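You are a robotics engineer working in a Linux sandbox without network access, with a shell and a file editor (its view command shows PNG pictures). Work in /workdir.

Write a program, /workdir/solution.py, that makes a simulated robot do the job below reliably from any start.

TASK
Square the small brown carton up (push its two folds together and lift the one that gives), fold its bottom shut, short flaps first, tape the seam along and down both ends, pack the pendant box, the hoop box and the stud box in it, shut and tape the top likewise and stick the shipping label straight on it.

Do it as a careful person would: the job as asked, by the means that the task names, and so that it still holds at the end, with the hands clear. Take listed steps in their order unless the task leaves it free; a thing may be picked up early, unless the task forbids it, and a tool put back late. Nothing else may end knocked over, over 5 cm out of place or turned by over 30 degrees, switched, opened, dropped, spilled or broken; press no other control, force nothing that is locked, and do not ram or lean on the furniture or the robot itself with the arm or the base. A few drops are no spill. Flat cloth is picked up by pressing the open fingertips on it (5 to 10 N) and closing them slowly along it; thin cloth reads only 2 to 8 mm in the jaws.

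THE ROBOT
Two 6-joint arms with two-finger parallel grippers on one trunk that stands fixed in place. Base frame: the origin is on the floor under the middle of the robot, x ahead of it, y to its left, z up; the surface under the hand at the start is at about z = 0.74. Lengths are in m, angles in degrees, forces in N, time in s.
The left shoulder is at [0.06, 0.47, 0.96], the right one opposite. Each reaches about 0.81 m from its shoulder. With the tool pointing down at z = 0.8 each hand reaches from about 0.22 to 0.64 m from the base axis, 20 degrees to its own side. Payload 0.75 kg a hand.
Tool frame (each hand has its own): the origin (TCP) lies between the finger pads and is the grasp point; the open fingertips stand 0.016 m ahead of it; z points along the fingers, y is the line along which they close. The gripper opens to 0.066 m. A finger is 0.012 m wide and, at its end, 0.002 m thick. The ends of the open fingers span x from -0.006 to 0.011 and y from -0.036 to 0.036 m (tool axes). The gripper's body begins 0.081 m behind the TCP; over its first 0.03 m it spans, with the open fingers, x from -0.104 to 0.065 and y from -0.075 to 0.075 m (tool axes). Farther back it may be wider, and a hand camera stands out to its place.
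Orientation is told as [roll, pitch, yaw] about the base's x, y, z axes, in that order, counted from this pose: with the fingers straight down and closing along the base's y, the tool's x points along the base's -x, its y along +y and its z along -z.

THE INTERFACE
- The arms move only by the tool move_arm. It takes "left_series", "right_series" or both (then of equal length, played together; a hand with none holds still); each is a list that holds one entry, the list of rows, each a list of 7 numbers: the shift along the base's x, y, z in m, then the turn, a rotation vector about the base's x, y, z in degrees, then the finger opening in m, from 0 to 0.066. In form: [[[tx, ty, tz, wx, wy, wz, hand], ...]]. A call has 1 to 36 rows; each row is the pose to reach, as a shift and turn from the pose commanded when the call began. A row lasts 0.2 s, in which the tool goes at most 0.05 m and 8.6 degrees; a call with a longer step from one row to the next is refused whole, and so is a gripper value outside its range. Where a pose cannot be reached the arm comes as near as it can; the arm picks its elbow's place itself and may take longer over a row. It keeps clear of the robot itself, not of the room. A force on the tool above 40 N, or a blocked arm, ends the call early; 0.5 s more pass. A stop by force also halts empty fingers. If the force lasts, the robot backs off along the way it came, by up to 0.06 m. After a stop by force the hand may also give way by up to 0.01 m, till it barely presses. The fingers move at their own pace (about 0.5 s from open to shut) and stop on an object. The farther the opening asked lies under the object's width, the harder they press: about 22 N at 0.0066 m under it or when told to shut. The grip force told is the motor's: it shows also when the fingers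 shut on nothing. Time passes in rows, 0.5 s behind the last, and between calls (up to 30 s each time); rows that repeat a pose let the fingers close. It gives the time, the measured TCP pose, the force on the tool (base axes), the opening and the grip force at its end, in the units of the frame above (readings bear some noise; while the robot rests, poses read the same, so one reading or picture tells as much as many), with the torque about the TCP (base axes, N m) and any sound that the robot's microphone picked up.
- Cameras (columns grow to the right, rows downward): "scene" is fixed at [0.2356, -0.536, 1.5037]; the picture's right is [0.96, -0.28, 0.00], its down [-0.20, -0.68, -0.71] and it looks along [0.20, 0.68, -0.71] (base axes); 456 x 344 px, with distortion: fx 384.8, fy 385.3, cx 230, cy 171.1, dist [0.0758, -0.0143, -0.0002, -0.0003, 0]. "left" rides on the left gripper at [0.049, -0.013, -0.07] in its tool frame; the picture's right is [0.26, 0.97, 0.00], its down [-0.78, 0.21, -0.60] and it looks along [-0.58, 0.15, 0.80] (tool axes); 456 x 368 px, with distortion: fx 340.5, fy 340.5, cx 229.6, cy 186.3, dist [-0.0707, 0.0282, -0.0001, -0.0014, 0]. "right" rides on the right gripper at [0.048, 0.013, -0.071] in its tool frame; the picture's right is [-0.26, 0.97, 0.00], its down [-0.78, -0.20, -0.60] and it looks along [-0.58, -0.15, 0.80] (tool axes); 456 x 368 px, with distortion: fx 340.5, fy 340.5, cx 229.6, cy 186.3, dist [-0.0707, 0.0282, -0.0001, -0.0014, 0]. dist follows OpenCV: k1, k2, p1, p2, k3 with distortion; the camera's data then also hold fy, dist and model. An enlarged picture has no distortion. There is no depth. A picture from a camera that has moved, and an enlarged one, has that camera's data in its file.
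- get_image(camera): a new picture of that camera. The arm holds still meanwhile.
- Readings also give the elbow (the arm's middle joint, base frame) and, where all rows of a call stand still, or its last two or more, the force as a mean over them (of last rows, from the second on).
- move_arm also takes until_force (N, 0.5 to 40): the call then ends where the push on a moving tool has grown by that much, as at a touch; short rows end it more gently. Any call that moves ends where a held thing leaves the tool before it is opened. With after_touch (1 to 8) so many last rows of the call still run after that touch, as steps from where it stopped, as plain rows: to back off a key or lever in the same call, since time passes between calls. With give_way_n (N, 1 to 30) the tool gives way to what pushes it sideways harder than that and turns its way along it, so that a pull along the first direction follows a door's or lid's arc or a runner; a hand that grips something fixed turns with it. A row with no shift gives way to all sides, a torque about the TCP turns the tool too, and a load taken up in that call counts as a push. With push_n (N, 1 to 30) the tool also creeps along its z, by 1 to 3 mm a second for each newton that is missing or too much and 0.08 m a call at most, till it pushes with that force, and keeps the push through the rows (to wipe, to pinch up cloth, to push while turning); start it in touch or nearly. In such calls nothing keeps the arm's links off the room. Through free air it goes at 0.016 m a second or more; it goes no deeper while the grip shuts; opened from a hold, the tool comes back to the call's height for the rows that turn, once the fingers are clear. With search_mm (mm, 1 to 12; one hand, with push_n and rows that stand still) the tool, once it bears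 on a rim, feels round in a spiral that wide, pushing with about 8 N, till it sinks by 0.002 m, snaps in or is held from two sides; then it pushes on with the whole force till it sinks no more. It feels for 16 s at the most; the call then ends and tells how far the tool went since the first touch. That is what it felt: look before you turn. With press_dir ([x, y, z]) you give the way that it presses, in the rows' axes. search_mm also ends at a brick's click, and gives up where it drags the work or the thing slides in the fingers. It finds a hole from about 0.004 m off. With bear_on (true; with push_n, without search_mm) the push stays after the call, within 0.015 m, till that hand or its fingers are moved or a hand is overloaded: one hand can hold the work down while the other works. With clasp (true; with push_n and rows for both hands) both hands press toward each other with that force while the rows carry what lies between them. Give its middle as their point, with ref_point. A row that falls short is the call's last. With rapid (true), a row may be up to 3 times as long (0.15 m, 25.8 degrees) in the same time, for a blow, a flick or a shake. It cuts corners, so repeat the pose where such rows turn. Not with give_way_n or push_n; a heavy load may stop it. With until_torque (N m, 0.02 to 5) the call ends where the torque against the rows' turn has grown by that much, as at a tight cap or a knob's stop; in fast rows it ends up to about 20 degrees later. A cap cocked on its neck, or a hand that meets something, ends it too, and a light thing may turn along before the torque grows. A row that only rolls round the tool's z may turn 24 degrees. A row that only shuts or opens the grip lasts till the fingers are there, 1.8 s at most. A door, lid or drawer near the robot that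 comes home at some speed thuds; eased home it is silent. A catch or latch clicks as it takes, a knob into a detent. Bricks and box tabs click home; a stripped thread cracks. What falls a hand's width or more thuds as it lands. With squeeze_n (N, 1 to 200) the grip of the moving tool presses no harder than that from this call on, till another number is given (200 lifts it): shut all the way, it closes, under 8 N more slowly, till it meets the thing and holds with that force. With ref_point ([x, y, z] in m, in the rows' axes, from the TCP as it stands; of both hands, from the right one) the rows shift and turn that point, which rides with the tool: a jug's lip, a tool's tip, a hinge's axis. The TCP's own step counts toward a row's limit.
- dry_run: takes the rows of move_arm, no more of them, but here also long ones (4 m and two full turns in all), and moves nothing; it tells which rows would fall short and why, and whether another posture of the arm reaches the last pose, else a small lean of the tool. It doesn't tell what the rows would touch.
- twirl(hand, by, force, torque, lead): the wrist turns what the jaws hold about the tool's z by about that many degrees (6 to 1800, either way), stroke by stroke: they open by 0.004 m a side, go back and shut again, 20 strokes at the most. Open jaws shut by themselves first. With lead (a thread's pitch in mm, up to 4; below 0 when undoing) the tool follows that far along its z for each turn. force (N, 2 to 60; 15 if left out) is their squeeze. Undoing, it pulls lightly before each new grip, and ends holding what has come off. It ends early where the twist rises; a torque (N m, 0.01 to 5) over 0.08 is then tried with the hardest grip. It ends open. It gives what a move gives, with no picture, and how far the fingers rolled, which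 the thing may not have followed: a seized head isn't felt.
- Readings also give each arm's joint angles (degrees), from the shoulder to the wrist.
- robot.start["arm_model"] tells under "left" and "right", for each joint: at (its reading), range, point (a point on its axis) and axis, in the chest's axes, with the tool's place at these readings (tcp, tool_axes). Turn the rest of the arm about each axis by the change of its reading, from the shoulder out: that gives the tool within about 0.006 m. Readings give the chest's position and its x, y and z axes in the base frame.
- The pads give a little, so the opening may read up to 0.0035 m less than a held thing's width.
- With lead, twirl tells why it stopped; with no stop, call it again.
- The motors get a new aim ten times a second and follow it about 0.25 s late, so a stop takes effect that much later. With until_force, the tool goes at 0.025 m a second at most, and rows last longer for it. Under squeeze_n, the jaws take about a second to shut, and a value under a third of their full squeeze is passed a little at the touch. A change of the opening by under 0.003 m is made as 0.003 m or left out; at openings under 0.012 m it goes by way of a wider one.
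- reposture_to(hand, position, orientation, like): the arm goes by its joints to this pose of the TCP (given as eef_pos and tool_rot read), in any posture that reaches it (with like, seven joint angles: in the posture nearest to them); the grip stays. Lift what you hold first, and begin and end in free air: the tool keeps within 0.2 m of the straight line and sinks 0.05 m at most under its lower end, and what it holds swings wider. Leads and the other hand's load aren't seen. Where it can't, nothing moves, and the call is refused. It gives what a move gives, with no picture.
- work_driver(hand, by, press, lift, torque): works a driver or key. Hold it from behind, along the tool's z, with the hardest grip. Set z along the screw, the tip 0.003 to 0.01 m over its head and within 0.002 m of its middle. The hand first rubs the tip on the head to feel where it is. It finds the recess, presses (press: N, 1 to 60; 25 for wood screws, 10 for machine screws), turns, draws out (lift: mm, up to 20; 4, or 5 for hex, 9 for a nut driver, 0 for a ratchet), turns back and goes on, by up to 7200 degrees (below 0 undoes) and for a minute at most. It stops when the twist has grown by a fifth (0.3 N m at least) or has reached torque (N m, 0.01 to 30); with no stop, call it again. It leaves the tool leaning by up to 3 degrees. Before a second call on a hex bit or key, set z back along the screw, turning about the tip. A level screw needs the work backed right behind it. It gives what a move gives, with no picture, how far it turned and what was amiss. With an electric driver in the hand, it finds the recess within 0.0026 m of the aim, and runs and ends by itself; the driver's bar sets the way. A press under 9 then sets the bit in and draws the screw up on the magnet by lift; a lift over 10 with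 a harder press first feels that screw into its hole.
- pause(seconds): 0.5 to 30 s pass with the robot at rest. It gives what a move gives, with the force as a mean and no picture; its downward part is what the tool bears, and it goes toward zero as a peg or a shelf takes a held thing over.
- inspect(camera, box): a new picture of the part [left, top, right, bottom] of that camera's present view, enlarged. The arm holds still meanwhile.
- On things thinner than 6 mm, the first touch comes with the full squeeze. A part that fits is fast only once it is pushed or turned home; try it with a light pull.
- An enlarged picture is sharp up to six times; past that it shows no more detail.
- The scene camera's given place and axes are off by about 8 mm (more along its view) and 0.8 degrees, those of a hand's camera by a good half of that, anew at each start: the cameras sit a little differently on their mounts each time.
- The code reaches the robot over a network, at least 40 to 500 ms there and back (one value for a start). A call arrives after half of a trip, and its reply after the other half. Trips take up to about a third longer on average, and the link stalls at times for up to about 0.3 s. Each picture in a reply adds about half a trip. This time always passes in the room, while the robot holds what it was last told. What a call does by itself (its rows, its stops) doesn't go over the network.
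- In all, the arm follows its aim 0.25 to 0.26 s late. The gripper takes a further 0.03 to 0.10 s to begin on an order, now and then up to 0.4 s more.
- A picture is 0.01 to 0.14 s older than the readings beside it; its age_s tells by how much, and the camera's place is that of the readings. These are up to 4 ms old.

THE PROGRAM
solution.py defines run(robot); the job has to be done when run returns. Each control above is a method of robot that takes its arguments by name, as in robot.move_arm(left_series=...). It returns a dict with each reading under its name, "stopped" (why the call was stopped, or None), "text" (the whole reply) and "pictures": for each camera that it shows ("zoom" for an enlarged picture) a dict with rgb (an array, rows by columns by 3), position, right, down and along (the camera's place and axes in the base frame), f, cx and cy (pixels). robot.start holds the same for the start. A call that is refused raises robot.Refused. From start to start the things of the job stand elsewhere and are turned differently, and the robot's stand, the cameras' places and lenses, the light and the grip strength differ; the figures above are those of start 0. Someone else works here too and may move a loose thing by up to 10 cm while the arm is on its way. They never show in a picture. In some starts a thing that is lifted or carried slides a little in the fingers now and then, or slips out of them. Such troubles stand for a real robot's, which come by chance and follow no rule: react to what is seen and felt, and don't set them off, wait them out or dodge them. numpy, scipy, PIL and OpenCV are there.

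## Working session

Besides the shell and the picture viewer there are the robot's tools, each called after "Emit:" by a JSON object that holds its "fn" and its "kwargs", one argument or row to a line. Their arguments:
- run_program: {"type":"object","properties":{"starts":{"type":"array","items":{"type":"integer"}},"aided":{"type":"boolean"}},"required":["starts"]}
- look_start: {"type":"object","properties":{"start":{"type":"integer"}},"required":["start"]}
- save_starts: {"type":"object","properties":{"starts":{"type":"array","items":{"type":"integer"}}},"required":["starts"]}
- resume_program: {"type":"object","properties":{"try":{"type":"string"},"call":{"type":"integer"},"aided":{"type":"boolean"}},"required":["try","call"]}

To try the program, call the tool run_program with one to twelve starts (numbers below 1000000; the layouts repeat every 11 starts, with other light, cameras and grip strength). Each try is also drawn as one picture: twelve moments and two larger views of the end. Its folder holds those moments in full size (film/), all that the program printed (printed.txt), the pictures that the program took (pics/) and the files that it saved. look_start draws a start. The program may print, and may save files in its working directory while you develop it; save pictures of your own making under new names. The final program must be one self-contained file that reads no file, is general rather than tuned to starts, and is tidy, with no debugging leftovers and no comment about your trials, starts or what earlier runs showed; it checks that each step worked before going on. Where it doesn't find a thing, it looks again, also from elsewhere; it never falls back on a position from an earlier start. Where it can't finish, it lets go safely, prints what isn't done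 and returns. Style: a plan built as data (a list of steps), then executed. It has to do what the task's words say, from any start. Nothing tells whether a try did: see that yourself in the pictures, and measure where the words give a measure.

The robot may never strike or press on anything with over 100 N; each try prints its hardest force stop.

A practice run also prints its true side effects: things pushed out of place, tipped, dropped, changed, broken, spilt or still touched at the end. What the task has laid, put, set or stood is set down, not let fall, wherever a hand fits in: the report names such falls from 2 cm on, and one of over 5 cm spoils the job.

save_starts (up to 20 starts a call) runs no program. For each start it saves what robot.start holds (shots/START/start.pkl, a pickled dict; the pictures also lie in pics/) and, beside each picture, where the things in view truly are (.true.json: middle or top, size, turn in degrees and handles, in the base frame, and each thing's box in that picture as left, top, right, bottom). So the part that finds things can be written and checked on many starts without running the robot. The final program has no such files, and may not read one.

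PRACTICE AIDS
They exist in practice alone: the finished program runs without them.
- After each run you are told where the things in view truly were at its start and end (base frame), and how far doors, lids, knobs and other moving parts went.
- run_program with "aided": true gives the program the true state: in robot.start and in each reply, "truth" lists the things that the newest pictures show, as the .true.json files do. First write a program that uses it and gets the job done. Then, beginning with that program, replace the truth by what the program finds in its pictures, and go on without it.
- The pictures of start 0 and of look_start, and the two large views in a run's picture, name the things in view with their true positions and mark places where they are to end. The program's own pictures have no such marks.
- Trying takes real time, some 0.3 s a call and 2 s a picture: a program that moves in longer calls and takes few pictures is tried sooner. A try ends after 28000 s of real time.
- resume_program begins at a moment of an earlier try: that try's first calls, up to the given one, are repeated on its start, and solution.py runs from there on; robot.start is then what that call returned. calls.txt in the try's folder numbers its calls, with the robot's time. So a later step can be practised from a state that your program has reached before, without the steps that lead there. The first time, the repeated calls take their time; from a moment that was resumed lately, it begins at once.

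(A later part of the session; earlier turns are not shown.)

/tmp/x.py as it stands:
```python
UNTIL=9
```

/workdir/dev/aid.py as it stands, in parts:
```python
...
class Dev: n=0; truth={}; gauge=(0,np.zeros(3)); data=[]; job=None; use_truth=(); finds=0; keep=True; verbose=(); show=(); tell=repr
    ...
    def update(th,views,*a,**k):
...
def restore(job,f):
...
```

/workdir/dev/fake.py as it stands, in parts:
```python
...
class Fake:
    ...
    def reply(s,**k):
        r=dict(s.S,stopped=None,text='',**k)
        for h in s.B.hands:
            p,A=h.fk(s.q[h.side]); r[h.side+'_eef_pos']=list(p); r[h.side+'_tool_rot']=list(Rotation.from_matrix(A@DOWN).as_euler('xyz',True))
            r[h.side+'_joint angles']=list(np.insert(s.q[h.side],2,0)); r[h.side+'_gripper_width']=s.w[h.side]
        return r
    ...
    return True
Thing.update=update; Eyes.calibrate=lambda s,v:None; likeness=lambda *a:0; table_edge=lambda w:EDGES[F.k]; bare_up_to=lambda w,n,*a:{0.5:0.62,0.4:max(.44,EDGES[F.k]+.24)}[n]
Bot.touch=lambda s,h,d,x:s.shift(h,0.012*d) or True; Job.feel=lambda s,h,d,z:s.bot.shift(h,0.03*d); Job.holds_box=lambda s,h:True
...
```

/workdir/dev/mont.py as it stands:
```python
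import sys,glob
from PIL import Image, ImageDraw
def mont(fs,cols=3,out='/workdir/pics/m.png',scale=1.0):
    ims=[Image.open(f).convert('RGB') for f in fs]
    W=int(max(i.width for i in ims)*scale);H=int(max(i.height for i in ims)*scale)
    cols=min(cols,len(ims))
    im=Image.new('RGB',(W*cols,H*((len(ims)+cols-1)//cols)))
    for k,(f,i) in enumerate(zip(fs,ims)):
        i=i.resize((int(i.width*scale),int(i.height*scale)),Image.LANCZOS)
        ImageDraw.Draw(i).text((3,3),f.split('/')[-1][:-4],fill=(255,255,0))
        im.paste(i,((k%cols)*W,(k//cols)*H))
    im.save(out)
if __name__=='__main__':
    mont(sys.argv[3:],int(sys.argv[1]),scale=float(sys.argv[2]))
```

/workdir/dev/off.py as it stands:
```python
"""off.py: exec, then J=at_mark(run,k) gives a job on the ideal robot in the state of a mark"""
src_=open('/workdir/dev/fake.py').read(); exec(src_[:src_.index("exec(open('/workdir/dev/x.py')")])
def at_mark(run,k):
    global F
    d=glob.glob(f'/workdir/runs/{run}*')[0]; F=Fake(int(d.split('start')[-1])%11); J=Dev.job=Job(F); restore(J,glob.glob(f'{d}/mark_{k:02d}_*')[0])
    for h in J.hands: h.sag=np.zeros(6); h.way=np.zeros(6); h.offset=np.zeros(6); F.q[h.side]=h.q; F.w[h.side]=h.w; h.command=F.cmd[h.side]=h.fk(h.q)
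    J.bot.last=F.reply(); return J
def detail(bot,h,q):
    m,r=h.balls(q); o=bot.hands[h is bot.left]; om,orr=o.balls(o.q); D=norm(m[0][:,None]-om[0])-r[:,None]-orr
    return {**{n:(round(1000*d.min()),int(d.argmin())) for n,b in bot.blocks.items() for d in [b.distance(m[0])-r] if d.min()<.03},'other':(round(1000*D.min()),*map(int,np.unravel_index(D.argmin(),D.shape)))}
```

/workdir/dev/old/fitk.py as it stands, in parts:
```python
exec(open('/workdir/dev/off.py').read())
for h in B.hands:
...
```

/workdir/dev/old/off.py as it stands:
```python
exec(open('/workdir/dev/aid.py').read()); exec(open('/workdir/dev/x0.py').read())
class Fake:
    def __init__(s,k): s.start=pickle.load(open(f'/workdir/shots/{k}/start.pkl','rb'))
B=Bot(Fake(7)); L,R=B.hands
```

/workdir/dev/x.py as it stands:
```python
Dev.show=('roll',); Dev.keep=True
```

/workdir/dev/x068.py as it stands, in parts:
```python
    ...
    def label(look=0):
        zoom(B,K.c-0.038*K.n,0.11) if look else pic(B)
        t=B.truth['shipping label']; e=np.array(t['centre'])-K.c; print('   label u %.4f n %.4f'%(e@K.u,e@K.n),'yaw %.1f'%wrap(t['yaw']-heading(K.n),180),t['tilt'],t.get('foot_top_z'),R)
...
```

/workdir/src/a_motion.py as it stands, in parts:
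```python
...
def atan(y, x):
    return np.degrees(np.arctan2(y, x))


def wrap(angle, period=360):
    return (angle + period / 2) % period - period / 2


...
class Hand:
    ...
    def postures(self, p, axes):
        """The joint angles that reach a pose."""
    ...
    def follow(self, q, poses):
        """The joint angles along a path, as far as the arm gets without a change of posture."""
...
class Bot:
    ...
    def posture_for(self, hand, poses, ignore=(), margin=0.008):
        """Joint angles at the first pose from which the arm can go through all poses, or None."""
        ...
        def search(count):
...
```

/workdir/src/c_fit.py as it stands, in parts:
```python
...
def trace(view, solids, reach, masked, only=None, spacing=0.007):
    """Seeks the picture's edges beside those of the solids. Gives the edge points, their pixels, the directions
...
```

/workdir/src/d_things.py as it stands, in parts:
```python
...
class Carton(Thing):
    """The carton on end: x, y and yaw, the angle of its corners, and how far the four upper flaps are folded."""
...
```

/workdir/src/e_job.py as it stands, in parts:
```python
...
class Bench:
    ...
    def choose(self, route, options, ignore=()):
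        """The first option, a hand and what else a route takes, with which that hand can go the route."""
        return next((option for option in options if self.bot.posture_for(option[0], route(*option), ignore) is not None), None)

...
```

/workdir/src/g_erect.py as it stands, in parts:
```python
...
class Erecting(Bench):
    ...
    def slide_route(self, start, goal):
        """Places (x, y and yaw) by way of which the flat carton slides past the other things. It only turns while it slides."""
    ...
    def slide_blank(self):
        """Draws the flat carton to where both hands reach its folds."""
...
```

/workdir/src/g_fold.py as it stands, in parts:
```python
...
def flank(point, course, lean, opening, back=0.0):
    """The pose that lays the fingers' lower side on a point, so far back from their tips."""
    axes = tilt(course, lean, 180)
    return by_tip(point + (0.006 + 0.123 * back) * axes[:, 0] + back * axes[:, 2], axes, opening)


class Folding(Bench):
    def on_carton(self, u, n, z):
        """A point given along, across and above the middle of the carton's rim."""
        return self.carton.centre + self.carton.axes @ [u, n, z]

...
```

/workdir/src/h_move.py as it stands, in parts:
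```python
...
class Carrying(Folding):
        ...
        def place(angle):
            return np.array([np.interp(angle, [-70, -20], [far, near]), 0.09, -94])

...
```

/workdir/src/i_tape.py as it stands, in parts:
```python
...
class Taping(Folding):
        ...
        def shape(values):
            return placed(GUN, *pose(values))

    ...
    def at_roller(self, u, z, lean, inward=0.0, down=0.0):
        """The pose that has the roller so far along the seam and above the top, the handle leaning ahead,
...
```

```bash
cd /workdir && cat > /tmp/t.py <<'EOF'
exec(open('/workdir/dev/off.py').read())
for run_,k in (('108_start62',14),('108_start57',14),('108_start56',14),('108_start63',14),('108_start59',14),('108_start56',35),('108_start57',35)):
    for f in sorted(glob.glob(f'/workdir/runs/{run_}/mark_{k:02d}_*')):
        F=Fake(int(run_.split('start')[-1])%11); J=Dev.job=Job(F); restore(J,f)
        for h in J.hands: F.q[h.side]=h.q; F.w[h.side]=h.w*(h is J.right)*0+.022*(h is J.left)
        J.bot.last=F.reply(); R=J.right; J.left.load=NOTHING
        stops=[(0.035, 0.1, 66), (0.053, 0.085, 63), (0.053, 0.06, 63),(0.034, 0.04, 68), (0.018, 0.006, 66)]
        route=lambda h,sw:[flank(J.on_carton(0,n,z),J.carton.values[2]+90+sw,lean,0) for n,z,lean in stops]
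        o=J.choose(route,[(R,s) for s in range(10,41,5)],['carton']); P=route(*o); q=J.bot.posture_for(R,P,['carton'])
        print(run_[9:],f[-26:-19],'sw',o[1],J.left.q.round(),q.round(),[detail(J.bot,R,x)['other'] for x in R.follow(q,P)])
F=None
J=at_mark('108_start65',2); B=J.blank; place=np.array([min(np.clip(J.edge + 0.115, 0.31, 0.35), J.label.tip[0] - 0.135), 0.01, -90])
start = np.r_[(B.centre + B.axes @ SPOT)[:2], place[2] + wrap(B.values[2] - place[2])]; print(start,J.slide_route(start,place))
Dev.show=('why',)
try: J.slide_blank()
except Failed as e: print(e)
EOF
python3 /tmp/t.py 2>&1 | cut -c1-220 | sed 's/  */ /g'
```

```text
62 _542.10 sw 20 [ 66. 28. 51. -28. 71. 60.] [ 71. 52. 38. 117. -65. 78.] [(25, 19, 9), (13, 19, 9), (29, 19, 9), (66, 18, 9), (88, 18, 9)]
62 _612.40 sw 20 [ 66. 28. 51. -28. 71. 60.] [ 71. 52. 38. -63. 65. -102.] [(25, 19, 9), (13, 19, 9), (29, 19, 9), (66, 18, 9), (88, 18, 9)]
57 _578.10 sw 25 [ 64. 31. 46. -27. 72. 57.] [ 69. 49. 44. 117. -57. 77.] [(19, 19, 9), (6, 19, 9), (23, 19, 9), (61, 19, 9), (87, 18, 9)]
57 _653.50 sw 25 [ 64. 31. 46. -27. 72. 57.] [ 69. 49. 44. -63. 58. -102.] [(19, 19, 9), (6, 19, 9), (23, 19, 9), (61, 19, 9), (87, 18, 9)]
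56 _653.10 sw 25 [ 66. 25. 55. -29. 70. 62.] [ 71. 50. 43. -63. 59. -103.] [(18, 19, 9), (6, 19, 9), (23, 19, 9), (61, 19, 9), (86, 18, 9)]
63 _540.20 sw 20 [ 67. 29. 48. -29. 73. 62.] [ 71. 50. 43. -64. 63. -100.] [(25, 19, 9), (13, 19, 9), (28, 19, 9), (65, 18, 9), (86, 18, 9)]
63 _651.60 sw 20 [ 67. 30. 47. -29. 74. 62.] [ 71. 49. 44. -64. 62. -100.] [(25, 19, 9), (13, 19, 9), (28, 19, 9), (65, 18, 9), (86, 18, 9)]
59 _780.70 sw 20 [ 66. 27. 52. -28. 71. 60.] [ 71. 53. 37. 117. -66. 78.] [(25, 19, 9), (13, 19, 9), (28, 19, 9), (65, 18, 9), (87, 18, 9)]
56 _1340.1 sw 20 [ 67. 25. 69. -32. 57. 69.] [ 72. 54. 48. -69. 62. -88.] [(20, 19, 9), (6, 19, 9), (20, 18, 9), (53, 18, 9), (76, 18, 9)]
57 _1195.7 sw 20 [ 65. 28. 66. -31. 58. 68.] [ 70. 56. 44. -68. 58. -93.] [(22, 19, 9), (8, 19, 9), (24, 19, 9), (59, 18, 9), (81, 18, 9)]
[0.31 0.225 8.521] [[ 0.31 0.217 6.423]
 [ 0.226 0.028 -47.39 ]
 [ 0.35 0.015 -79.747]
 [ 0.31 0.01 -90. ]]
 why: left 20 of 20 q [ 44. 8. 65. 0. 36. -29.] [ 69. 51. 122. 0. 64. 57.] {'stand': (-4, 12, 9)}
 why: left 14 of 20 q [ 41. 13. 85. 0. 36. -167.] [ 69. 41. 121. 0. 54. -127.] {}
 why: left 19 of 19 q [ 51. 6. 80. -22. 28. -37.] [ 72. 44. 127. 9. 45. 79.] {'stand': (-16, 11, 9)}
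 why: left 12 of 19 q [ 51. 6. 101. 158. -43. -149.] [ 72. 34. 127. 171. -28. -101.] {'stand': (-16, 11, 9)}
 why: left 14 of 20 q [ 36. 19. 70. 3. 47. -169.] [ 68. 49. 114. 12. 72. -141.] {}
 why: left 10 of 20 q [ 36. 19. 93. -173. -63. 27.] [ 59. 38. 114. -168. -47. 39.] {}
no hand gets at the carton
```

```bash
cd /workdir && cat > /tmp/t.py <<'EOF'
exec(open('/workdir/dev/off.py').read())
for run_,k in (('108_start62',14),('108_start57',14),('108_start57',35)):
    for f in sorted(glob.glob(f'/workdir/runs/{run_}/mark_{k:02d}_*'))[:1]:
        F=Fake(int(run_.split('start')[-1])%11); J=Dev.job=Job(F); restore(J,f)
        for h in J.hands: F.q[h.side]=h.q; F.w[h.side]=h.w*(h is J.right)*0+.022*(h is J.left)
        J.bot.last=F.reply(); R=J.right; L=J.left; q0=L.q; load=L.load
        stops=[(0.035, 0.1, 66), (0.053, 0.085, 63), (0.053, 0.06, 63),(0.034, 0.04, 68), (0.018, 0.006, 66)]
        route=lambda h,sw:[flank(J.on_carton(0,n,z),J.carton.values[2]+90+sw,lean,0) for n,z,lean in stops]
        o=J.choose(route,[(R,s) for s in range(10,41,5)],['carton']); P=route(*o); q=J.bot.posture_for(R,P,['carton'])
        for u,z,lean,aside in ((.14,0,10,0),(.14,.04,10,0),(.14,.06,5,0),(.12,.07,5,0),(.14,0.04,0,0),(.14,.04,5,.025),(.135,-.052,8,0)):
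            J.aside=aside; p=L.follow(q0,[J.at_roller(u,z,lean)])
            if not p: print('  no',u,z); continue
            L.q=p[0]; L.load=NOTHING; a=[detail(J.bot,R,x)['other'][0] for x in R.follow(q,P)]; L.load=load
            print(run_[9:],k,(u,z,lean,aside),L.q.round()[1:3],a,min(detail(J.bot,R,x)['other'] for x in R.follow(q,P)))
EOF
python3 /tmp/t.py 2>&1 | cut -c1-220 | sed 's/  */ /g'
```

```text
62 14 (0.14, 0, 10, 0) [29. 50.] [24, 12, 27, 62, 84] (12, 19, 9)
62 14 (0.14, 0.04, 10, 0) [33. 35.] [49, 42, 60, 93, 116] (18, 7, 14)
 no 0.14 0.06
 no 0.12 0.07
 no 0.14 0.04
 no 0.14 0.04
62 14 (0.135, -0.052, 8, 0) [29. 60.] [7, -2, -1, 31, 50] (-2, 19, 9)
57 14 (0.14, 0, 10, 0) [34. 38.] [28, 17, 33, 72, 97] (9, 7, 14)
 no 0.14 0.04
 no 0.14 0.06
 no 0.12 0.07
 no 0.14 0.04
 no 0.14 0.04
57 14 (0.135, -0.052, 8, 0) [32. 51.] [10, -6, -1, 34, 59] (-6, 19, 9)
57 35 (0.14, 0, 10, 0) [30. 60.] [30, 17, 33, 68, 90] (16, 7, 14)
57 35 (0.14, 0.04, 10, 0) [30. 51.] [54, 47, 64, 97, 121] (18, 7, 14)
57 35 (0.14, 0.06, 5, 0) [43. 24.] [68, 62, 78, 111, 132] (20, 7, 15)
57 35 (0.12, 0.07, 5, 0) [36. 35.] [78, 73, 89, 122, 146] (1, 7, 15)
 no 0.14 0.04
 no 0.14 0.04
57 35 (0.135, -0.052, 8, 0) [32. 66.] [11, 3, 5, 38, 58] (3, 19, 9)
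```

```bash
cd /workdir && cat > /tmp/t.py <<'EOF'
exec(open('/workdir/dev/off.py').read())
for run_,k in (('108_start62',15),('108_start57',15),('108_start57',36)):
    for f in sorted(glob.glob(f'/workdir/runs/{run_.replace("62","56")}/mark_{k:02d}_*'))[:1]:
        F=Fake(int(run_.split('start')[-1])%11); J=Dev.job=Job(F); restore(J,f)
        for h in J.hands: F.q[h.side]=h.q; F.w[h.side]=h.w*(h is J.right)*0+.022*(h is J.left)
        J.bot.last=F.reply(); R=J.right; L=J.left; q0=L.q; load=L.load; print(J.carton.values.round(2),'q',q0.round(),'taken',L.taken[1].round())
        for u,z,lean,aside in ((.14,0,10,0),(.14,.03,14,.01),(.125,.045,18,.015),(.1,.055,22,.02),(.05,.06,25,.02),(0,.06,25,.02),(-.05,.06,25,.02),(-.1,.06,25,.02)):
            J.aside=aside; p=L.follow(q0,[J.at_roller(u,z,lean)])
            if not p: print('  no',u,z); continue
            q0=p[0]; L.load=NOTHING; a=detail(J.bot,L,q0)['other']; L.load=load
            print(run_[9:],k,(u,z,lean,aside),q0.round(),a,detail(J.bot,L,q0))
EOF
python3 /tmp/t.py 2>&1 | cut -c1-220 | sed 's/  */ /g'
```

```text
[ 0.4 0.12 -99.63 87.81 89.96 90.08 87.5 90. ] q [ 66. 25. 55. -29. 70. 62.] taken [ -2. -1. 120. -4. 49. -164.]
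62 15 (0.14, 0, 10, 0) [ 66. 27. 52. -27. 72. 62.] (100, 9, 18) {'carton': (15, 15), 'other': (23, 17, 7)}
62 15 (0.14, 0.03, 14, 0.01) [ 63. 25. 50. -23. 72. 60.] (133, 9, 18) {'carton': (19, 16), 'other': (29, 17, 7)}
62 15 (0.125, 0.045, 18, 0.015) [ 59. 18. 58. -20. 67. 59.] (154, 9, 19) {'carton': (24, 16), 'other': (28, 17, 7)}
62 15 (0.1, 0.055, 22, 0.02) [ 55. 11. 68. -15. 60. 56.] (164, 1, 9) {'other': (30, 17, 7)}
62 15 (0.05, 0.06, 25, 0.02) [47. 2. 81. -8. 54. 49.] (168, 1, 9) {'other': (15, 17, 9)}
62 15 (0, 0.06, 25, 0.02) [40. -4. 87. -2. 52. 41.] (183, 1, 9) {'other': (18, 17, 9)}
62 15 (-0.05, 0.06, 25, 0.02) [32. -8. 92. 5. 52. 31.] (205, 0, 9) {'other': (53, 17, 9)}
62 15 (-0.1, 0.06, 25, 0.02) [ 24. -11. 95. 13. 53. 20.] (233, 0, 9) {'other': (97, 17, 9)}
[ 0.42 0.11 -100.9 90.79 90. 89.93 90. 90. ] q [ 64. 31. 46. -27. 72. 57.] taken [ -0. 17. 95. -4. 56. -160.]
57 15 (0.14, 0, 10, 0) [ 62. 36. 32. -19. 83. 52.] (118, 9, 18) {'carton': (16, 15), 'other': (21, 17, 7)}
57 15 (0.14, 0.03, 14, 0.01) [ 59. 36. 27. -16. 85. 50.] (151, 9, 18) {'carton': (19, 16), 'other': (26, 17, 7)}
57 15 (0.125, 0.045, 18, 0.015) [ 55. 27. 41. -11. 77. 50.] (169, 1, 9) {'carton': (27, 16), 'other': (27, 17, 7)}
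57 15 (0.1, 0.055, 22, 0.02) [50. 18. 54. -6. 69. 47.] (170, 1, 9) {'other': (31, 17, 7)}
57 15 (0.05, 0.06, 25, 0.02) [43. 9. 68. 1. 63. 40.] (176, 1, 9) {'other': (14, 17, 9)}
57 15 (0, 0.06, 25, 0.02) [36. 4. 75. 6. 61. 32.] (193, 1, 9) {'other': (20, 17, 9)}
57 15 (-0.05, 0.06, 25, 0.02) [29. 0. 79. 11. 62. 24.] (215, 0, 9) {'other': (56, 17, 9)}
57 15 (-0.1, 0.06, 25, 0.02) [21. -2. 82. 17. 63. 15.] (244, 0, 9) {'other': (101, 17, 9)}
[ 0.41 0.11 -99.53 89.61 90.07 89.87 90. 87.5 ] q [ 56. 16. 81. -20. 54. 59.] taken [ 6. 17. 95. -5. 56. -156.]
57 36 (0.14, 0, 10, 0) [ 63. 30. 60. -24. 63. 63.] (106, 9, 18) {'carton': (15, 15), 'other': (30, 17, 7)}
57 36 (0.14, 0.03, 14, 0.01) [ 60. 27. 60. -21. 62. 60.] (138, 9, 18) {'carton': (19, 16), 'other': (36, 17, 7)}
57 36 (0.125, 0.045, 18, 0.015) [ 57. 20. 68. -17. 57. 58.] (160, 9, 18) {'carton': (24, 16), 'other': (36, 17, 7)}
57 36 (0.1, 0.055, 22, 0.02) [ 52. 14. 77. -11. 50. 54.] (168, 1, 9) {'other': (37, 17, 7)}
57 36 (0.05, 0.06, 25, 0.02) [44. 5. 89. -3. 44. 45.] (172, 1, 9) {'other': (18, 17, 9)}
57 36 (0, 0.06, 25, 0.02) [38. 0. 95. 3. 43. 35.] (186, 1, 9) {'other': (18, 17, 9)}
57 36 (-0.05, 0.06, 25, 0.02) [30. -3. 99. 11. 43. 24.] (208, 0, 9) {'other': (52, 17, 9)}
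57 36 (-0.1, 0.06, 25, 0.02) [ 22. -6. 102. 18. 45. 13.] (236, 0, 9) {'other': (96, 17, 9)}
```

```bash
cd /workdir && cat > /tmp/t.py <<'EOF'
import re,glob,numpy as np
for f in sorted(glob.glob('runs/*/log.txt')):
    L=open(f).read().split('\n')
    for i,l in enumerate(L):
        if 'sight grip' in l and 'sight grip' in L[i+1]:
            e=[np.array(re.search(r'err \[(.*?)\]',x)[1].split(),int) for x in L[i:i+2]]
            c=next((x for x in L[i:] if re.match(r'  f\d+ carton',x)),None)
            if not c: continue
            ce=np.array(re.search(r'err \[(.*?)\]',c)[1].split(',')[:2],int); cu=np.r_[-.2*ce[0]-ce[1],ce[0]-.2*ce[1],0]
            print(f[5:16],(e[0]-cu).round(),(e[1]-cu).round())
EOF
python3 /tmp/t.py | sed 's/\.//g; s/  */ /g' | tail -16 | paste - -; sed -n '/== 15 /,/RETRY/p' runs/108_start63/log.txt | head -24 | cut -c1-150 | sed 's/  */ /g'
```

```text
099_start26 [-0 -3 -3] [ 1 -4 -7]	099_start26 [ -0 -33 -2] [ -0 -29 -2]
108_start56 [-1 -3 -4] [-3 -0 -6]	108_start56 [-2 4 -5] [-4 3 -7]
108_start57 [-2 1 -3] [-6 3 -6]	108_start57 [ -1 -15 0] [-3 3 -3]
108_start57 [ -1 -12 -1] [-3 2 -3]	108_start59 [ 0 -9 -2] [-5 5 -5]
108_start62 [ 1 -3 -3] [-4 5 -3]	108_start62 [ 0 -1 -4] [-3 4 -2]
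108_start63 [ 0 -9 -3] [-3 -2 -4]	108_start63 [ 2 -3 -3] [ 0 2 -5]
108_start63 [ 3 -7 -3] [-0 -9 0]	
== 15 ('hold_top',) done: call 398 t 562 rss 224
 401 [ 0.13 -0.052 8. ] F [ 8. -17. 1.] roller [135 -9 -53] err [-8 4 -3] [0 1 1] th 8 axis u,z [-1 0]
 403 [ 0.116 -0.052 8. 3. ] F [ -6. 11. -10.] roller [119 -5 -49] err [-13 5 -2] [ 0 3 -2] th 6 axis u,z [2 0]
 405 [ 0.116 -0.052 8. 6.3 ] F [ -8. 13. -10.] roller [118 -1 -53] err [-24 2 2] [0 6 3] th 3 axis u,z [-4 0]
 406 [ 0.116 -0.006 8. 6.3 ] F [ -8. 13. -10.] roller [118 -1 -53] err [-24 2 2] [0 6 3] th 3 axis u,z [-4 0]
 408 [ 0.135 -0.006 8. ] F [ 9. -19. 3.] roller [145 -12 -11] err [-11 3 -2] [-1 2 0] th 9 axis u,z [0 0]
 410 [ 0.13 -0.052 8. ] F [ 8. -18. 0.] roller [138 -10 -57] err [-12 3 -1] [0 2 0] th 10 axis u,z [0 0]
 412 [ 0.116 -0.052 8. 3. ] F [-7. 11. -9.] roller [116 -5 -50] err [-11 4 0] [0 2 1] th 5 axis u,z [-1 0]
 414 [ 0.13 -0.052 8. ] F [ 9. -18. -0.] roller [139 -1 -57] err [-12 3 0] [0 2 0] th 10 axis u,z [0 0]
 416 [ 0.116 -0.052 8. 3. ] F [-8. 11. -9.] roller [117 3 -52] err [-13 4 1] [ 0 2 -2] th 6 axis u,z [2 0]
 418 [ 0.116 -0.052 8. 7.8 ] F [ -9. 12. -11.] roller [117 9 -55] err [-27 2 5] [0 7 1] th 1 axis u,z [-2 0]
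 419 [ 0.116 -0.006 8. 7.8 ] F [ -9. 12. -11.] roller [117 9 -56] err [-27 2 6] [0 7 2] th 1 axis u,z [-2 0]
 421 [ 0.135 -0.006 8. ] F [ 8. -18. 1.] roller [146 -4 -15] err [-12 3 0] [-1 2 0] th 9 axis u,z [-1 0]
 423 [ 0.13 -0.052 8. ] F [ 9. -18. 0.] roller [139 0 -60] err [-11 3 1] [-1 2 -1] th 9 axis u,z [1 0]
 425 [ 0.116 -0.052 8. 3. ] F [ -8. 13. -10.] roller [119 7 -54] err [-14 1 2] [-1 3 1] th 6 axis u,z [-1 -1]
 427 [ 0.13 -0.052 8. ] F [ 9. -18. 0.] roller [137 -11 -60] err [-10 2 1] [-1 2 1] th 9 axis u,z [-1 0]
 429 [ 0.116 -0.052 8. 3. ] F [-6. 11. -9.] roller [119 -5 -55] err [-14 1 3] [-1 3 1] th 6 axis u,z [-1 -1]
 431 [ 0.116 -0.052 8. 7.8 ] F [-10. 14. -11.] roller [118 -2 -58] err [-28 1 8] [0 7 2] th 1 axis u,z [-3 0]
 432 [ 0.116 -0.006 8. 7.8 ] F [-10. 14. -11.] roller [118 -2 -58] err [-28 1 8] [0 7 2] th 1 axis u,z [-3 0]
 434 [ 0.135 -0.006 8. ] F [ 8. -19. 3.] roller [147 -16 -16] err [-13 3 4] [-1 2 -2] th 9 axis u,z [1 0]
 436 [ 0.13 -0.052 8. ] F [ 7. -17. -1.] roller [140 -10 -60] err [-12 0 3] [-1 2 1] th 9 axis u,z [-1 -1]
 438 [ 0.116 -0.052 8. 3. ] F [ -8. 12. -10.] roller [116 -4 -56] err [-12 0 4] [-1 2 1] th 5 axis u,z [-1 -1]
 440 [ 0.13 -0.052 8. ] F [ 7. -18. -1.] roller [140 -7 -62] err [-13 2 4] [-1 2 -1] th 9 axis u,z [1 0]
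 442 [ 0.116 -0.052 8. 3. ] F [-8. 10. -9.] roller [118 2 -57] err [-15 -1 5] [-1 3 1] th 6 axis u,z [-1 -1]
```

```bash
cd /workdir && cat > /tmp/t.py <<'EOF'
exec(open('/workdir/dev/off.py').read())
for run_,k in (('108_start63',15),('108_start57',15),('108_start56',15),('108_start59',15)):
    for f in sorted(glob.glob(f'/workdir/runs/{run_}/mark_{k:02d}_*')):
        F=Fake(int(run_.split('start')[-1])%11); J=Dev.job=Job(F); restore(J,f)
        L=J.left; print(run_[9:],J.carton.values[:3].round(3),J.gun_grip[0].round(3),'tau %.0f'%atan(J.gun_grip[1][0,2],-J.gun_grip[1][2,2]),'Rq2 %.0f'%J.right.q[2],end=' '); J.aside=.005
        for dy in (0,.015):
            J.carton.values=J.carton.values+np.eye(8)[1]*dy
            print([round(min([q[2] for q in L.postures(*J.at_roller(*s)[:2])],default=0)) for s in ((WALL,-.052,8,6.3),(WALL,-.006,8,6.3),(WALL,-.006,12,6.3),(WALL,-.006,16,6.3),(.112,.012,9,2),(.1,.022,10))],end=' ')
        print()
EOF
python3 /tmp/t.py 2>&1 | cut -c1-220 | sed 's/  */ /g'; sed -n '/== 16 /,/== 18/p' runs/108_start63/log.txt | head -20 | cut -c1-150 | sed 's/  */ /g' | grep -v heard; grep -h "label \[\|pend \[.*stud" runs/108*/log.txt | cut -c1-150
```

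```text
63 [ 0.398 0.107 -99.432] [-0.082 -0.024 0.001] tau 55 Rq2 55 [38, 0, 35, 48, 39, 51] [47, 29, 44, 54, 47, 57] 
63 [ 0.375 0.111 -99.91 ] [-0.083 -0.023 -0.001] tau 54 Rq2 55 [45, 25, 42, 53, 46, 56] [52, 38, 50, 59, 52, 61] 
57 [ 0.423 0.111 -100.896] [-0.09 -0.027 -0.002] tau 57 Rq2 55 [24, 0, 0, 38, 23, 41] [38, 0, 32, 46, 36, 48] 
56 [ 0.399 0.119 -99.625] [-0.081 -0.027 -0.001] tau 52 Rq2 55 [49, 33, 46, 56, 49, 59] [56, 43, 53, 62, 55, 63] 
59 [ 0.398 0.107 -102.517] [-0.081 -0.026 0.002] tau 53 Rq2 50 [48, 32, 46, 55, 48, 57] [55, 43, 53, 61, 55, 62] 
== 16 ('start_tape',) done: call 512 t 685 rss 224
 515 [ 0.04 0.012 18. 0. 10. ] F [ 2. -10. 6.] roller [ 47 -18 12] err [-10 11 -4] [2 1 1] th 17 axis u,z [-2 3]
 517 [-0.01 0.012 24. 0. 10. ] F [ 3. -8. 4.] roller [-11 -18 12] err [-6 16 -5] [ 4 0 -1] th 20 axis u,z [-1 5]
 519 [-0.07 0.012 38. 0. 10. ] F [ 6. -5. 4.] roller [-74 -17 13] err [-7 17 -7] [4 1 2] th 30 axis u,z [-4 4]
 f38 carton sr q0.66 [0.38 0.112] [-100, 88, 90, 90, 89, 90] err [0, 3, 0, 0, 0, 0, -1, 0] 1s
 fold 2: 85 true 90
 fold 3: 88 true 90
== 17 ('run_tape',) done: call 527 t 704 rss 224
 529 [-0.122 -0.003 63. ] F [-0. -1. -2.] roller [-124 -9 -5] err [-2 18 -7] [3 1 4] th 61 axis u,z [-5 3]
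 531 [-0.13 -0.008 63. ] F [ 2. -1. -0.] roller [-132 -14 -6] err [-2 18 -8] [3 1 4] th 62 axis u,z [-4 3]
 533 [-0.116 -0.008 63. -3. ] F [2. 3. 0.] roller [-114 -17 -7] err [ 0 16 -5] [3 0 4] th 64 axis u,z [-5 3]
 535 [-0.116 -0.008 63. -7.5 ] F [ 2. 6. -0.] roller [-111 -18 -17] err [ 8 10 7] [ 3 -5 1] th 63 axis u,z [-3 5]
 537 [-0.116 -0.041 63. -7.5 ] F [2. 7. 0.] roller [-111 -17 -46] err [ 8 10 6] [ 4 -5 0] th 64 axis u,z [-3 5]
 539 [-0.135 -0.041 63. ] F [-0. -1. -9.] roller [-149 -4 -51] err [9 9 6] [ 3 -5 0] th 55 axis u,z [0 3]
 541 [-0.13 -0.008 63. ] F [ 1. 1. -10.] roller [-142 -4 -19] err [ 7 11 4] [ 3 -4 0] th 56 axis u,z [0 3]
 543 [-0.116 -0.008 63. -3. ] F [ 1. 1. -0.] roller [-118 -13 -18] err [ 9 10 7] [ 3 -5 0] th 59 axis u,z [-2 4]
 545 [-0.13 -0.008 63. ] F [-7. -2. -6.] roller [-141 8 -21] err [8 8 6] [ 3 -5 0] th 56 axis u,z [0 3]
 547 [-0.116 -0.008 63. -3. ] F [0. 1. 0.] roller [-117 0 -18] err [7 9 6] [ 3 -5 0] th 59 axis u,z [-1 4]
    | pend [71 24 24] y4 t0 a0 | hoop [-73  25  24] y2 t0 a0 | stud [ 2 20 22] y-0 t4 a0
    label [  1 -37   0] yaw 0.6 0 [0.835, 0.835] a 0
    | pend [68 27 24] y6 t0 a55 | hoop [-71  24  24] y0 t0 a0 | stud [ 0 22 24] y-2 t0 a0
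    label [  1 -33   0] yaw 1.7 0 [0.835, 0.835] a 0
    | pend [61 -5 24] y-12 t0 a28 | hoop [-69  22  24] y2 t0 a0 | stud [ 4 20 24] y-0 t0 a0
    label [ -2 -42   0] yaw 0.2 0 [0.835, 0.835] a 0
```

```bash
cd /workdir && for r in 63 57 59; do echo "-- $r"; grep "roller \[" runs/108_start$r/log.txt | awk '/sight/{print "|"; } {print}' | sed -E 's/.*roller \[ *(-?[0-9]+) +(-?[0-9]+) +(-?[0-9]+)\] err \[ *(-?[0-9]+) +(-?[0-9]+) +(-?[0-9]+)\] \[ *(-?[0-9]+) .*/\1,\3:n\2e\5r\7/' | uniq | paste -s | sed 's/\t/ /g; s/| \([^ ]*\) |/\n\1/g' | cut -c1-900; done; ls runs/108_start63/gun*.png
```

```text
-- 63
-529,-125:n67e16r5 
147,-5:n1e-9r-4 144,-5:n5e-2r-1 135,-53:n-9e4r0 119,-49:n-5e5r0 118,-53:n-1e2r0 145,-11:n-12e3r-1 138,-57:n-10e3r0 116,-50:n-5e4r0 139,-57:n-1e3r0 117,-52:n3e4r0 117,-55:n9e2r0 117,-56:n9e2r0 146,-15:n-4e3r-1 139,-60:n0e3r-1 119,-54:n7e1r-1 137,-60:n-11e2r-1 119,-55:n-5e1r-1 118,-58:n-2e1r0 147,-16:n-16e3r-1 140,-60:n-10e0r-1 116,-56:n-4e0r-1 140,-62:n-7e2r-1 118,-57:n2e-1r-1 107,-61:n8e-1r-1 146,-17:n-5e-1r-1 -534,-120:n84e12r4 
140,-7:n-2e-3r-2 138,-7:n1e2r0 137,-51:n-12e5r0 118,-46:n-6e5r0 117,-48:n-4e4r0 117,-3:n-6e5r0 93,24:n-13e6r0 87,11:n-14e4r0 86,11:n-19e6r0 47,12:n-18e11r2 -11,12:n-18e16r4 -74,13:n-17e17r4 -124,-5:n-9e18r3 -132,-6:n-14e18r3 -114,-7:n-17e16r3 -111,-17:n-18e10r3 -111,-46:n-17e10r4 -149,-51:n-4e9r3 -142,-19:n-4e11r3 -118,-18:n-13e10r3 -141,-21:n8e8r3 -117,-18:n0e9r3 -106,-17:n-10e10r3 -105,-44:n-9e10r3 -106,-40:n-8e9r3 -105,-36:n-10e11r3 -104,-36:n-9e10r2 -527,-51:n71e9r3 
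141,-9:n0e-8r-4 140,-8:n2e-10r-3 130,-48:n1e-4r-2 117,-44:n8e-7r-3 118,-48:n8e-5r-3 117,-17:n7e-5r-3 88,16:n3e-7r-3 88,11:n0e-5r-2 78,12:n-2e-4r-2 43,11:n3e-5r-2 -9,12:n3e-4r-2 -70,12:n4e-4r-2 -124,-5:n6e1r-1 -130,-11:n2e-1r-1 -117,-14:n-2e0r0 -111,-21:n0e-5r0 -111,-45:n-1e-6r0 -110,-40:n-5e-4r0 -109,-35:n-5e-4r0 -112,-35:n-3e-5r-1
-- 57
-438,-118:n156e0r1 
141,-13:n-2e0r-1 141,-13:n-2e2r1 -434,-124:n161e4r3 
136,-13:n18e-16r-5 136,-12:n18e2r1 132,-55:n4e0r1 120,-46:n7e1r1 120,-51:n11e-1r1 88,21:n4e0r1 87,11:n2e1r1 81,12:n-3e-1r0 41,12:n0e-3r0 -13,12:n3e-2r1 -78,11:n3e-2r1 -129,-7:n2e-1r1 -138,-9:n6e-1r1 -113,-6:n-4e-1r1 -138,-10:n11e0r1 -112,-8:n3e1r1 -109,-13:n0e-2r1 -109,-45:n0e-1r1 -109,-39:n1e-2r1 -108,-37:n0e0r2 -112,-36:n1e2r2 -368,-48:n188e7r3 
141,-4:n9e-12r-3 141,-4:n9e2r1 129,-48:n-4e3r1 117,-42:n3e2r1 117,-45:n3e4r1 117,-8:n3e4r1 88,20:n-4e4r2 87,11:n-6e4r2 79,12:n-9e3r1 42,12:n-5e3r1 -13,12:n-3e3r2 -75,12:n-3e3r2 -128,-4:n3e5r1 -135,-11:n-5e5r1 -117,-10:n-9e5r2 -136,-12:n3e5r2 -116,-12:n-2e4r1 -116,-17:n-2e3r2 -116,-42:n-5e4r2 -116,-39:n-7e3r3 -116,-34:n-3e3r2 -118,-32:n-4e4r3
-- 59
-477,-114:n63e9r3 
140,-2:n4e-8r-3 140,-2:n5e6r0 133,-50:n-6e5r0 115,-44:n0e5r0 113,-45:n2e3r0 113,-2:n1e5r0 90,26:n-4e5r0 91,12:n-10e5r0 87,11:n-13e3r0 41,12:n-5e3r0 -16,12:n-4e2r0 -78,12:n-1e3r0 -129,1:n6e3r0 -138,-8:n-3e5r1 -117,-2:n-6e4r1 -112,-1:n-7e4r1 -112,-36:n-9e4r1 -112,-34:n-8e4r1 -112,-32:n-9e5r1 -114,-31:n-8e4r1
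runs/108_start63/gun_383.png
runs/108_start63/gun_384.png
runs/108_start63/gun_481.png
runs/108_start63/gun_482.png
runs/108_start63/gun_860.png
runs/108_start63/gun_861.png
```

```bash
cd /workdir && python3 dev/mont.py 3 0.62 runs/108_start63/gun_481.png runs/108_start63/gun_482.png runs/108_start63/gun_861.png runs/108_start57/gun_*.png 2>&1 | tail -1; ls runs/108_start57/gun_*.png; grep -h "taken, grip" runs/108_start*/log.txt | cut -c1-18 | paste -s
```

```text
runs/108_start57/gun_387.png
runs/108_start57/gun_388.png
runs/108_start57/gun_434.png
runs/108_start57/gun_435.png
runs/108_start57/gun_801.png
runs/108_start57/gun_802.png
   taken, grip 32 	   taken, grip 33 	   taken, grip 32 	   taken, grip 32 	   taken, grip 32 	   taken, grip 32 	   taken, grip 32 	   taken, grip 32 	   taken, grip 32 	   taken, grip 27 	   taken, grip 27 	   taken, grip 28 
```

View /workdir/pics/m.png

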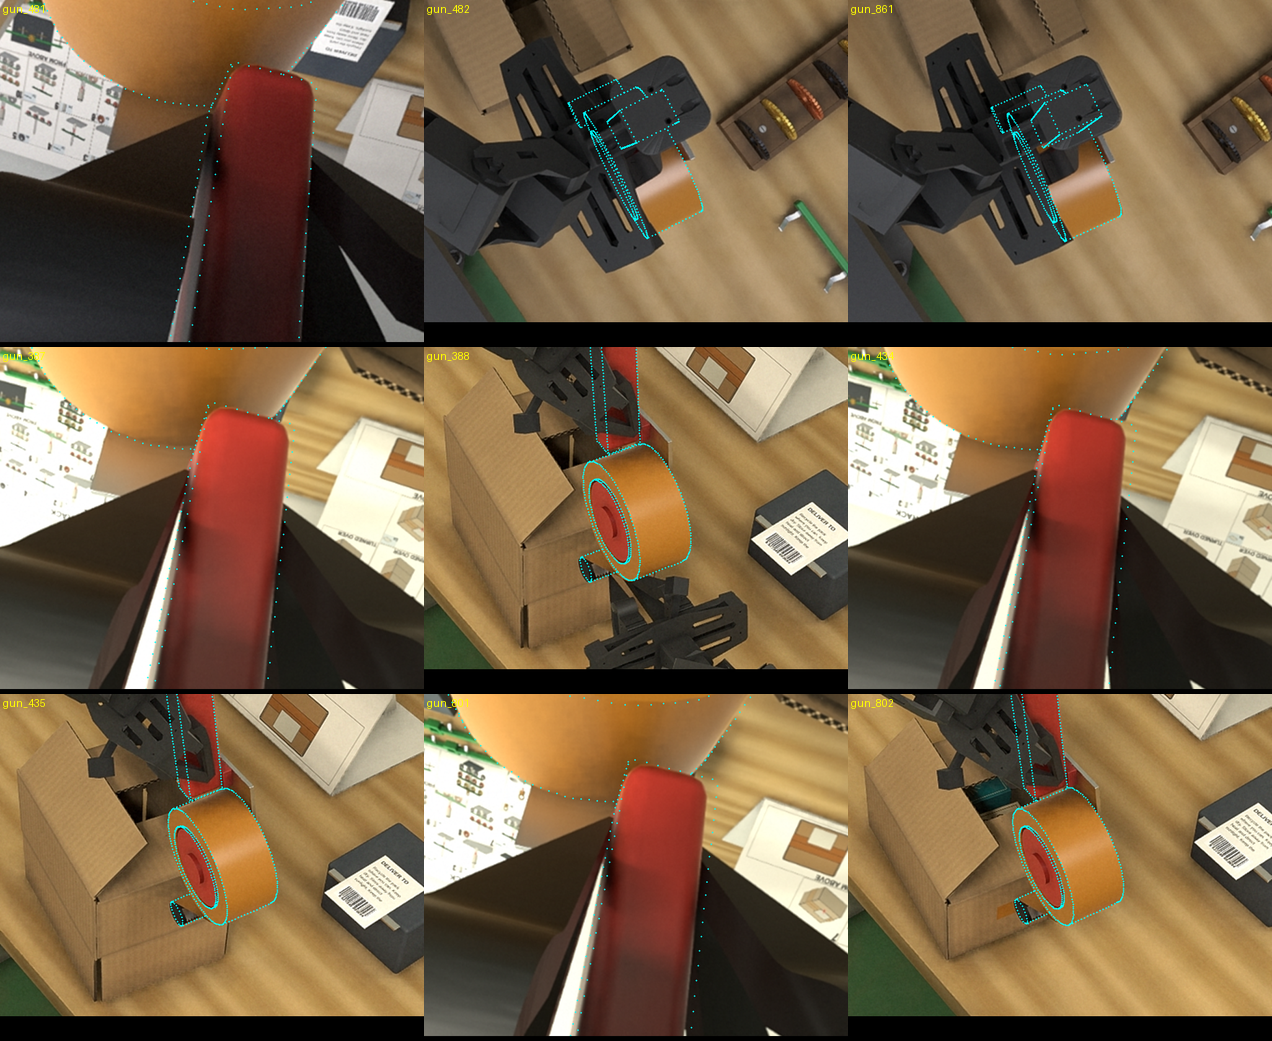

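```bash
cd /workdir && cat dev/refit.py | head -20; cat > /tmp/t.py <<'EOF'
exec(open('/workdir/dev/off.py').read().replace("Thing.update=update;",""))
def load(f):
    d=pickle.load(open(f,'rb')); V=[]
    for v in d['views']:
        w=object.__new__(View); w.__dict__.update(v); V.append(w)
    K=Carton('carton'); K.__dict__.update(d['before']); K.values=d['found']; return K,V,d
for f in sorted(glob.glob('/workdir/runs/108*/find_*.pkl')):
    K,V,d=load(f)
    if d['cls']!='Carton' or d['before']['values'][6:].min()<89 or d['true'] is None or d['before']['values'][6]!=90: continue
    out=[]
    for k in (2,3):
        def shown(a):
            v=K.values.copy(); v[4+k]=a; S=K.shape(v); T=np.concatenate([trace(w,S,0.0025,True,[4+k])[4] for w in V]); return (T-.3).sum(),len(T)
        s=[shown(a) for a in np.arange(25,91,2.5)]; j=int(np.argmax([x[0] for x in s[:15]])); out.append(f'shut {max(x[0] for x in s[-3:]):.0f}/{s[-1][1]} open({25+2.5*j:.0f}) {s[j][0]:.0f}/{s[j][1]}')
    print(f[-15:-4],''.join(w.hand[0] if w.hand else 's' for w in V),out)
EOF
python3 /tmp/t.py 2>&1 | cut -c1-220 | sed 's/  */ /g'
```

```text
"""refit.py cls run... : redoes all finds of a class"""
__name__='x'; exec(open('/workdir/dev/finds.py').read())
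for run in sys.argv[2:]:
    for f in sorted(glob.glob(f'/workdir/runs/{run}*/find_*.pkl')):
        d=pickle.load(open(f,'rb'))
        if d['cls']!=sys.argv[1] or d['true'] is None: continue
        spec=f.split('/')[-2]+'/'+f[-7:-4]; th,V,tv=load(spec); t=time.time(); ok=th.update(V,far=False)
        E=lambda v:np.nan_to_num(np.r_[(v-tv)[:2]*1000,wrap((v-tv)[2:])]).round().astype(int).tolist()
        print(spec,'q%.2f'%th.quality,E(th.values),'was',E(d['found'])[:3],'%.1fs'%(time.time()-t))
56/find_034 s ['shut 12/38 open(60) -2/41', 'shut 21/44 open(40) 19/64']
56/find_035 sr ['shut 14/47 open(58) 2/51', 'shut 31/98 open(40) 22/99']
56/find_060 s ['shut 21/42 open(28) 0/45', 'shut 17/46 open(38) 13/65']
56/find_061 sr ['shut 9/43 open(50) -1/55', 'shut 32/89 open(35) 24/66']
57/find_038 s ['shut 17/41 open(50) 2/49', 'shut 3/12 open(32) 2/6']
57/find_039 sr ['shut 18/51 open(48) -1/39', 'shut 32/102 open(60) 16/134']
57/find_041 s ['shut 27/92 open(52) 7/120', 'shut 28/92 open(30) 20/121']
57/find_064 s ['shut 26/48 open(52) 13/64', 'shut 12/20 open(40) 1/3']
57/find_065 sr ['shut 11/45 open(52) 2/42', 'shut 26/102 open(25) 27/128']
59/find_037 s ['shut 2/12 open(48) -5/41', 'shut 20/38 open(50) 11/76']
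59/find_038 sr ['shut 4/20 open(25) 0/34', 'shut 38/85 open(50) 29/96']
62/find_036 s ['shut 0/8 open(30) 6/40', 'shut 9/21 open(48) 11/61']
63/find_034 s ['shut 42/45 open(30) 2/51', 'shut 64/82 open(58) 22/108']
63/find_037 s ['shut 33/40 open(25) 3/50', 'shut 49/68 open(52) 19/109']
63/find_038 sr ['shut 34/42 open(28) 5/41', 'shut 59/89 open(58) 21/105']
63/find_061 s ['shut 42/46 open(52) 5/60', 'shut 68/91 open(60) 14/106']
63/find_062 sr ['shut 5/36 open(40) 23/40', 'shut 29/91 open(50) 40/76']
```

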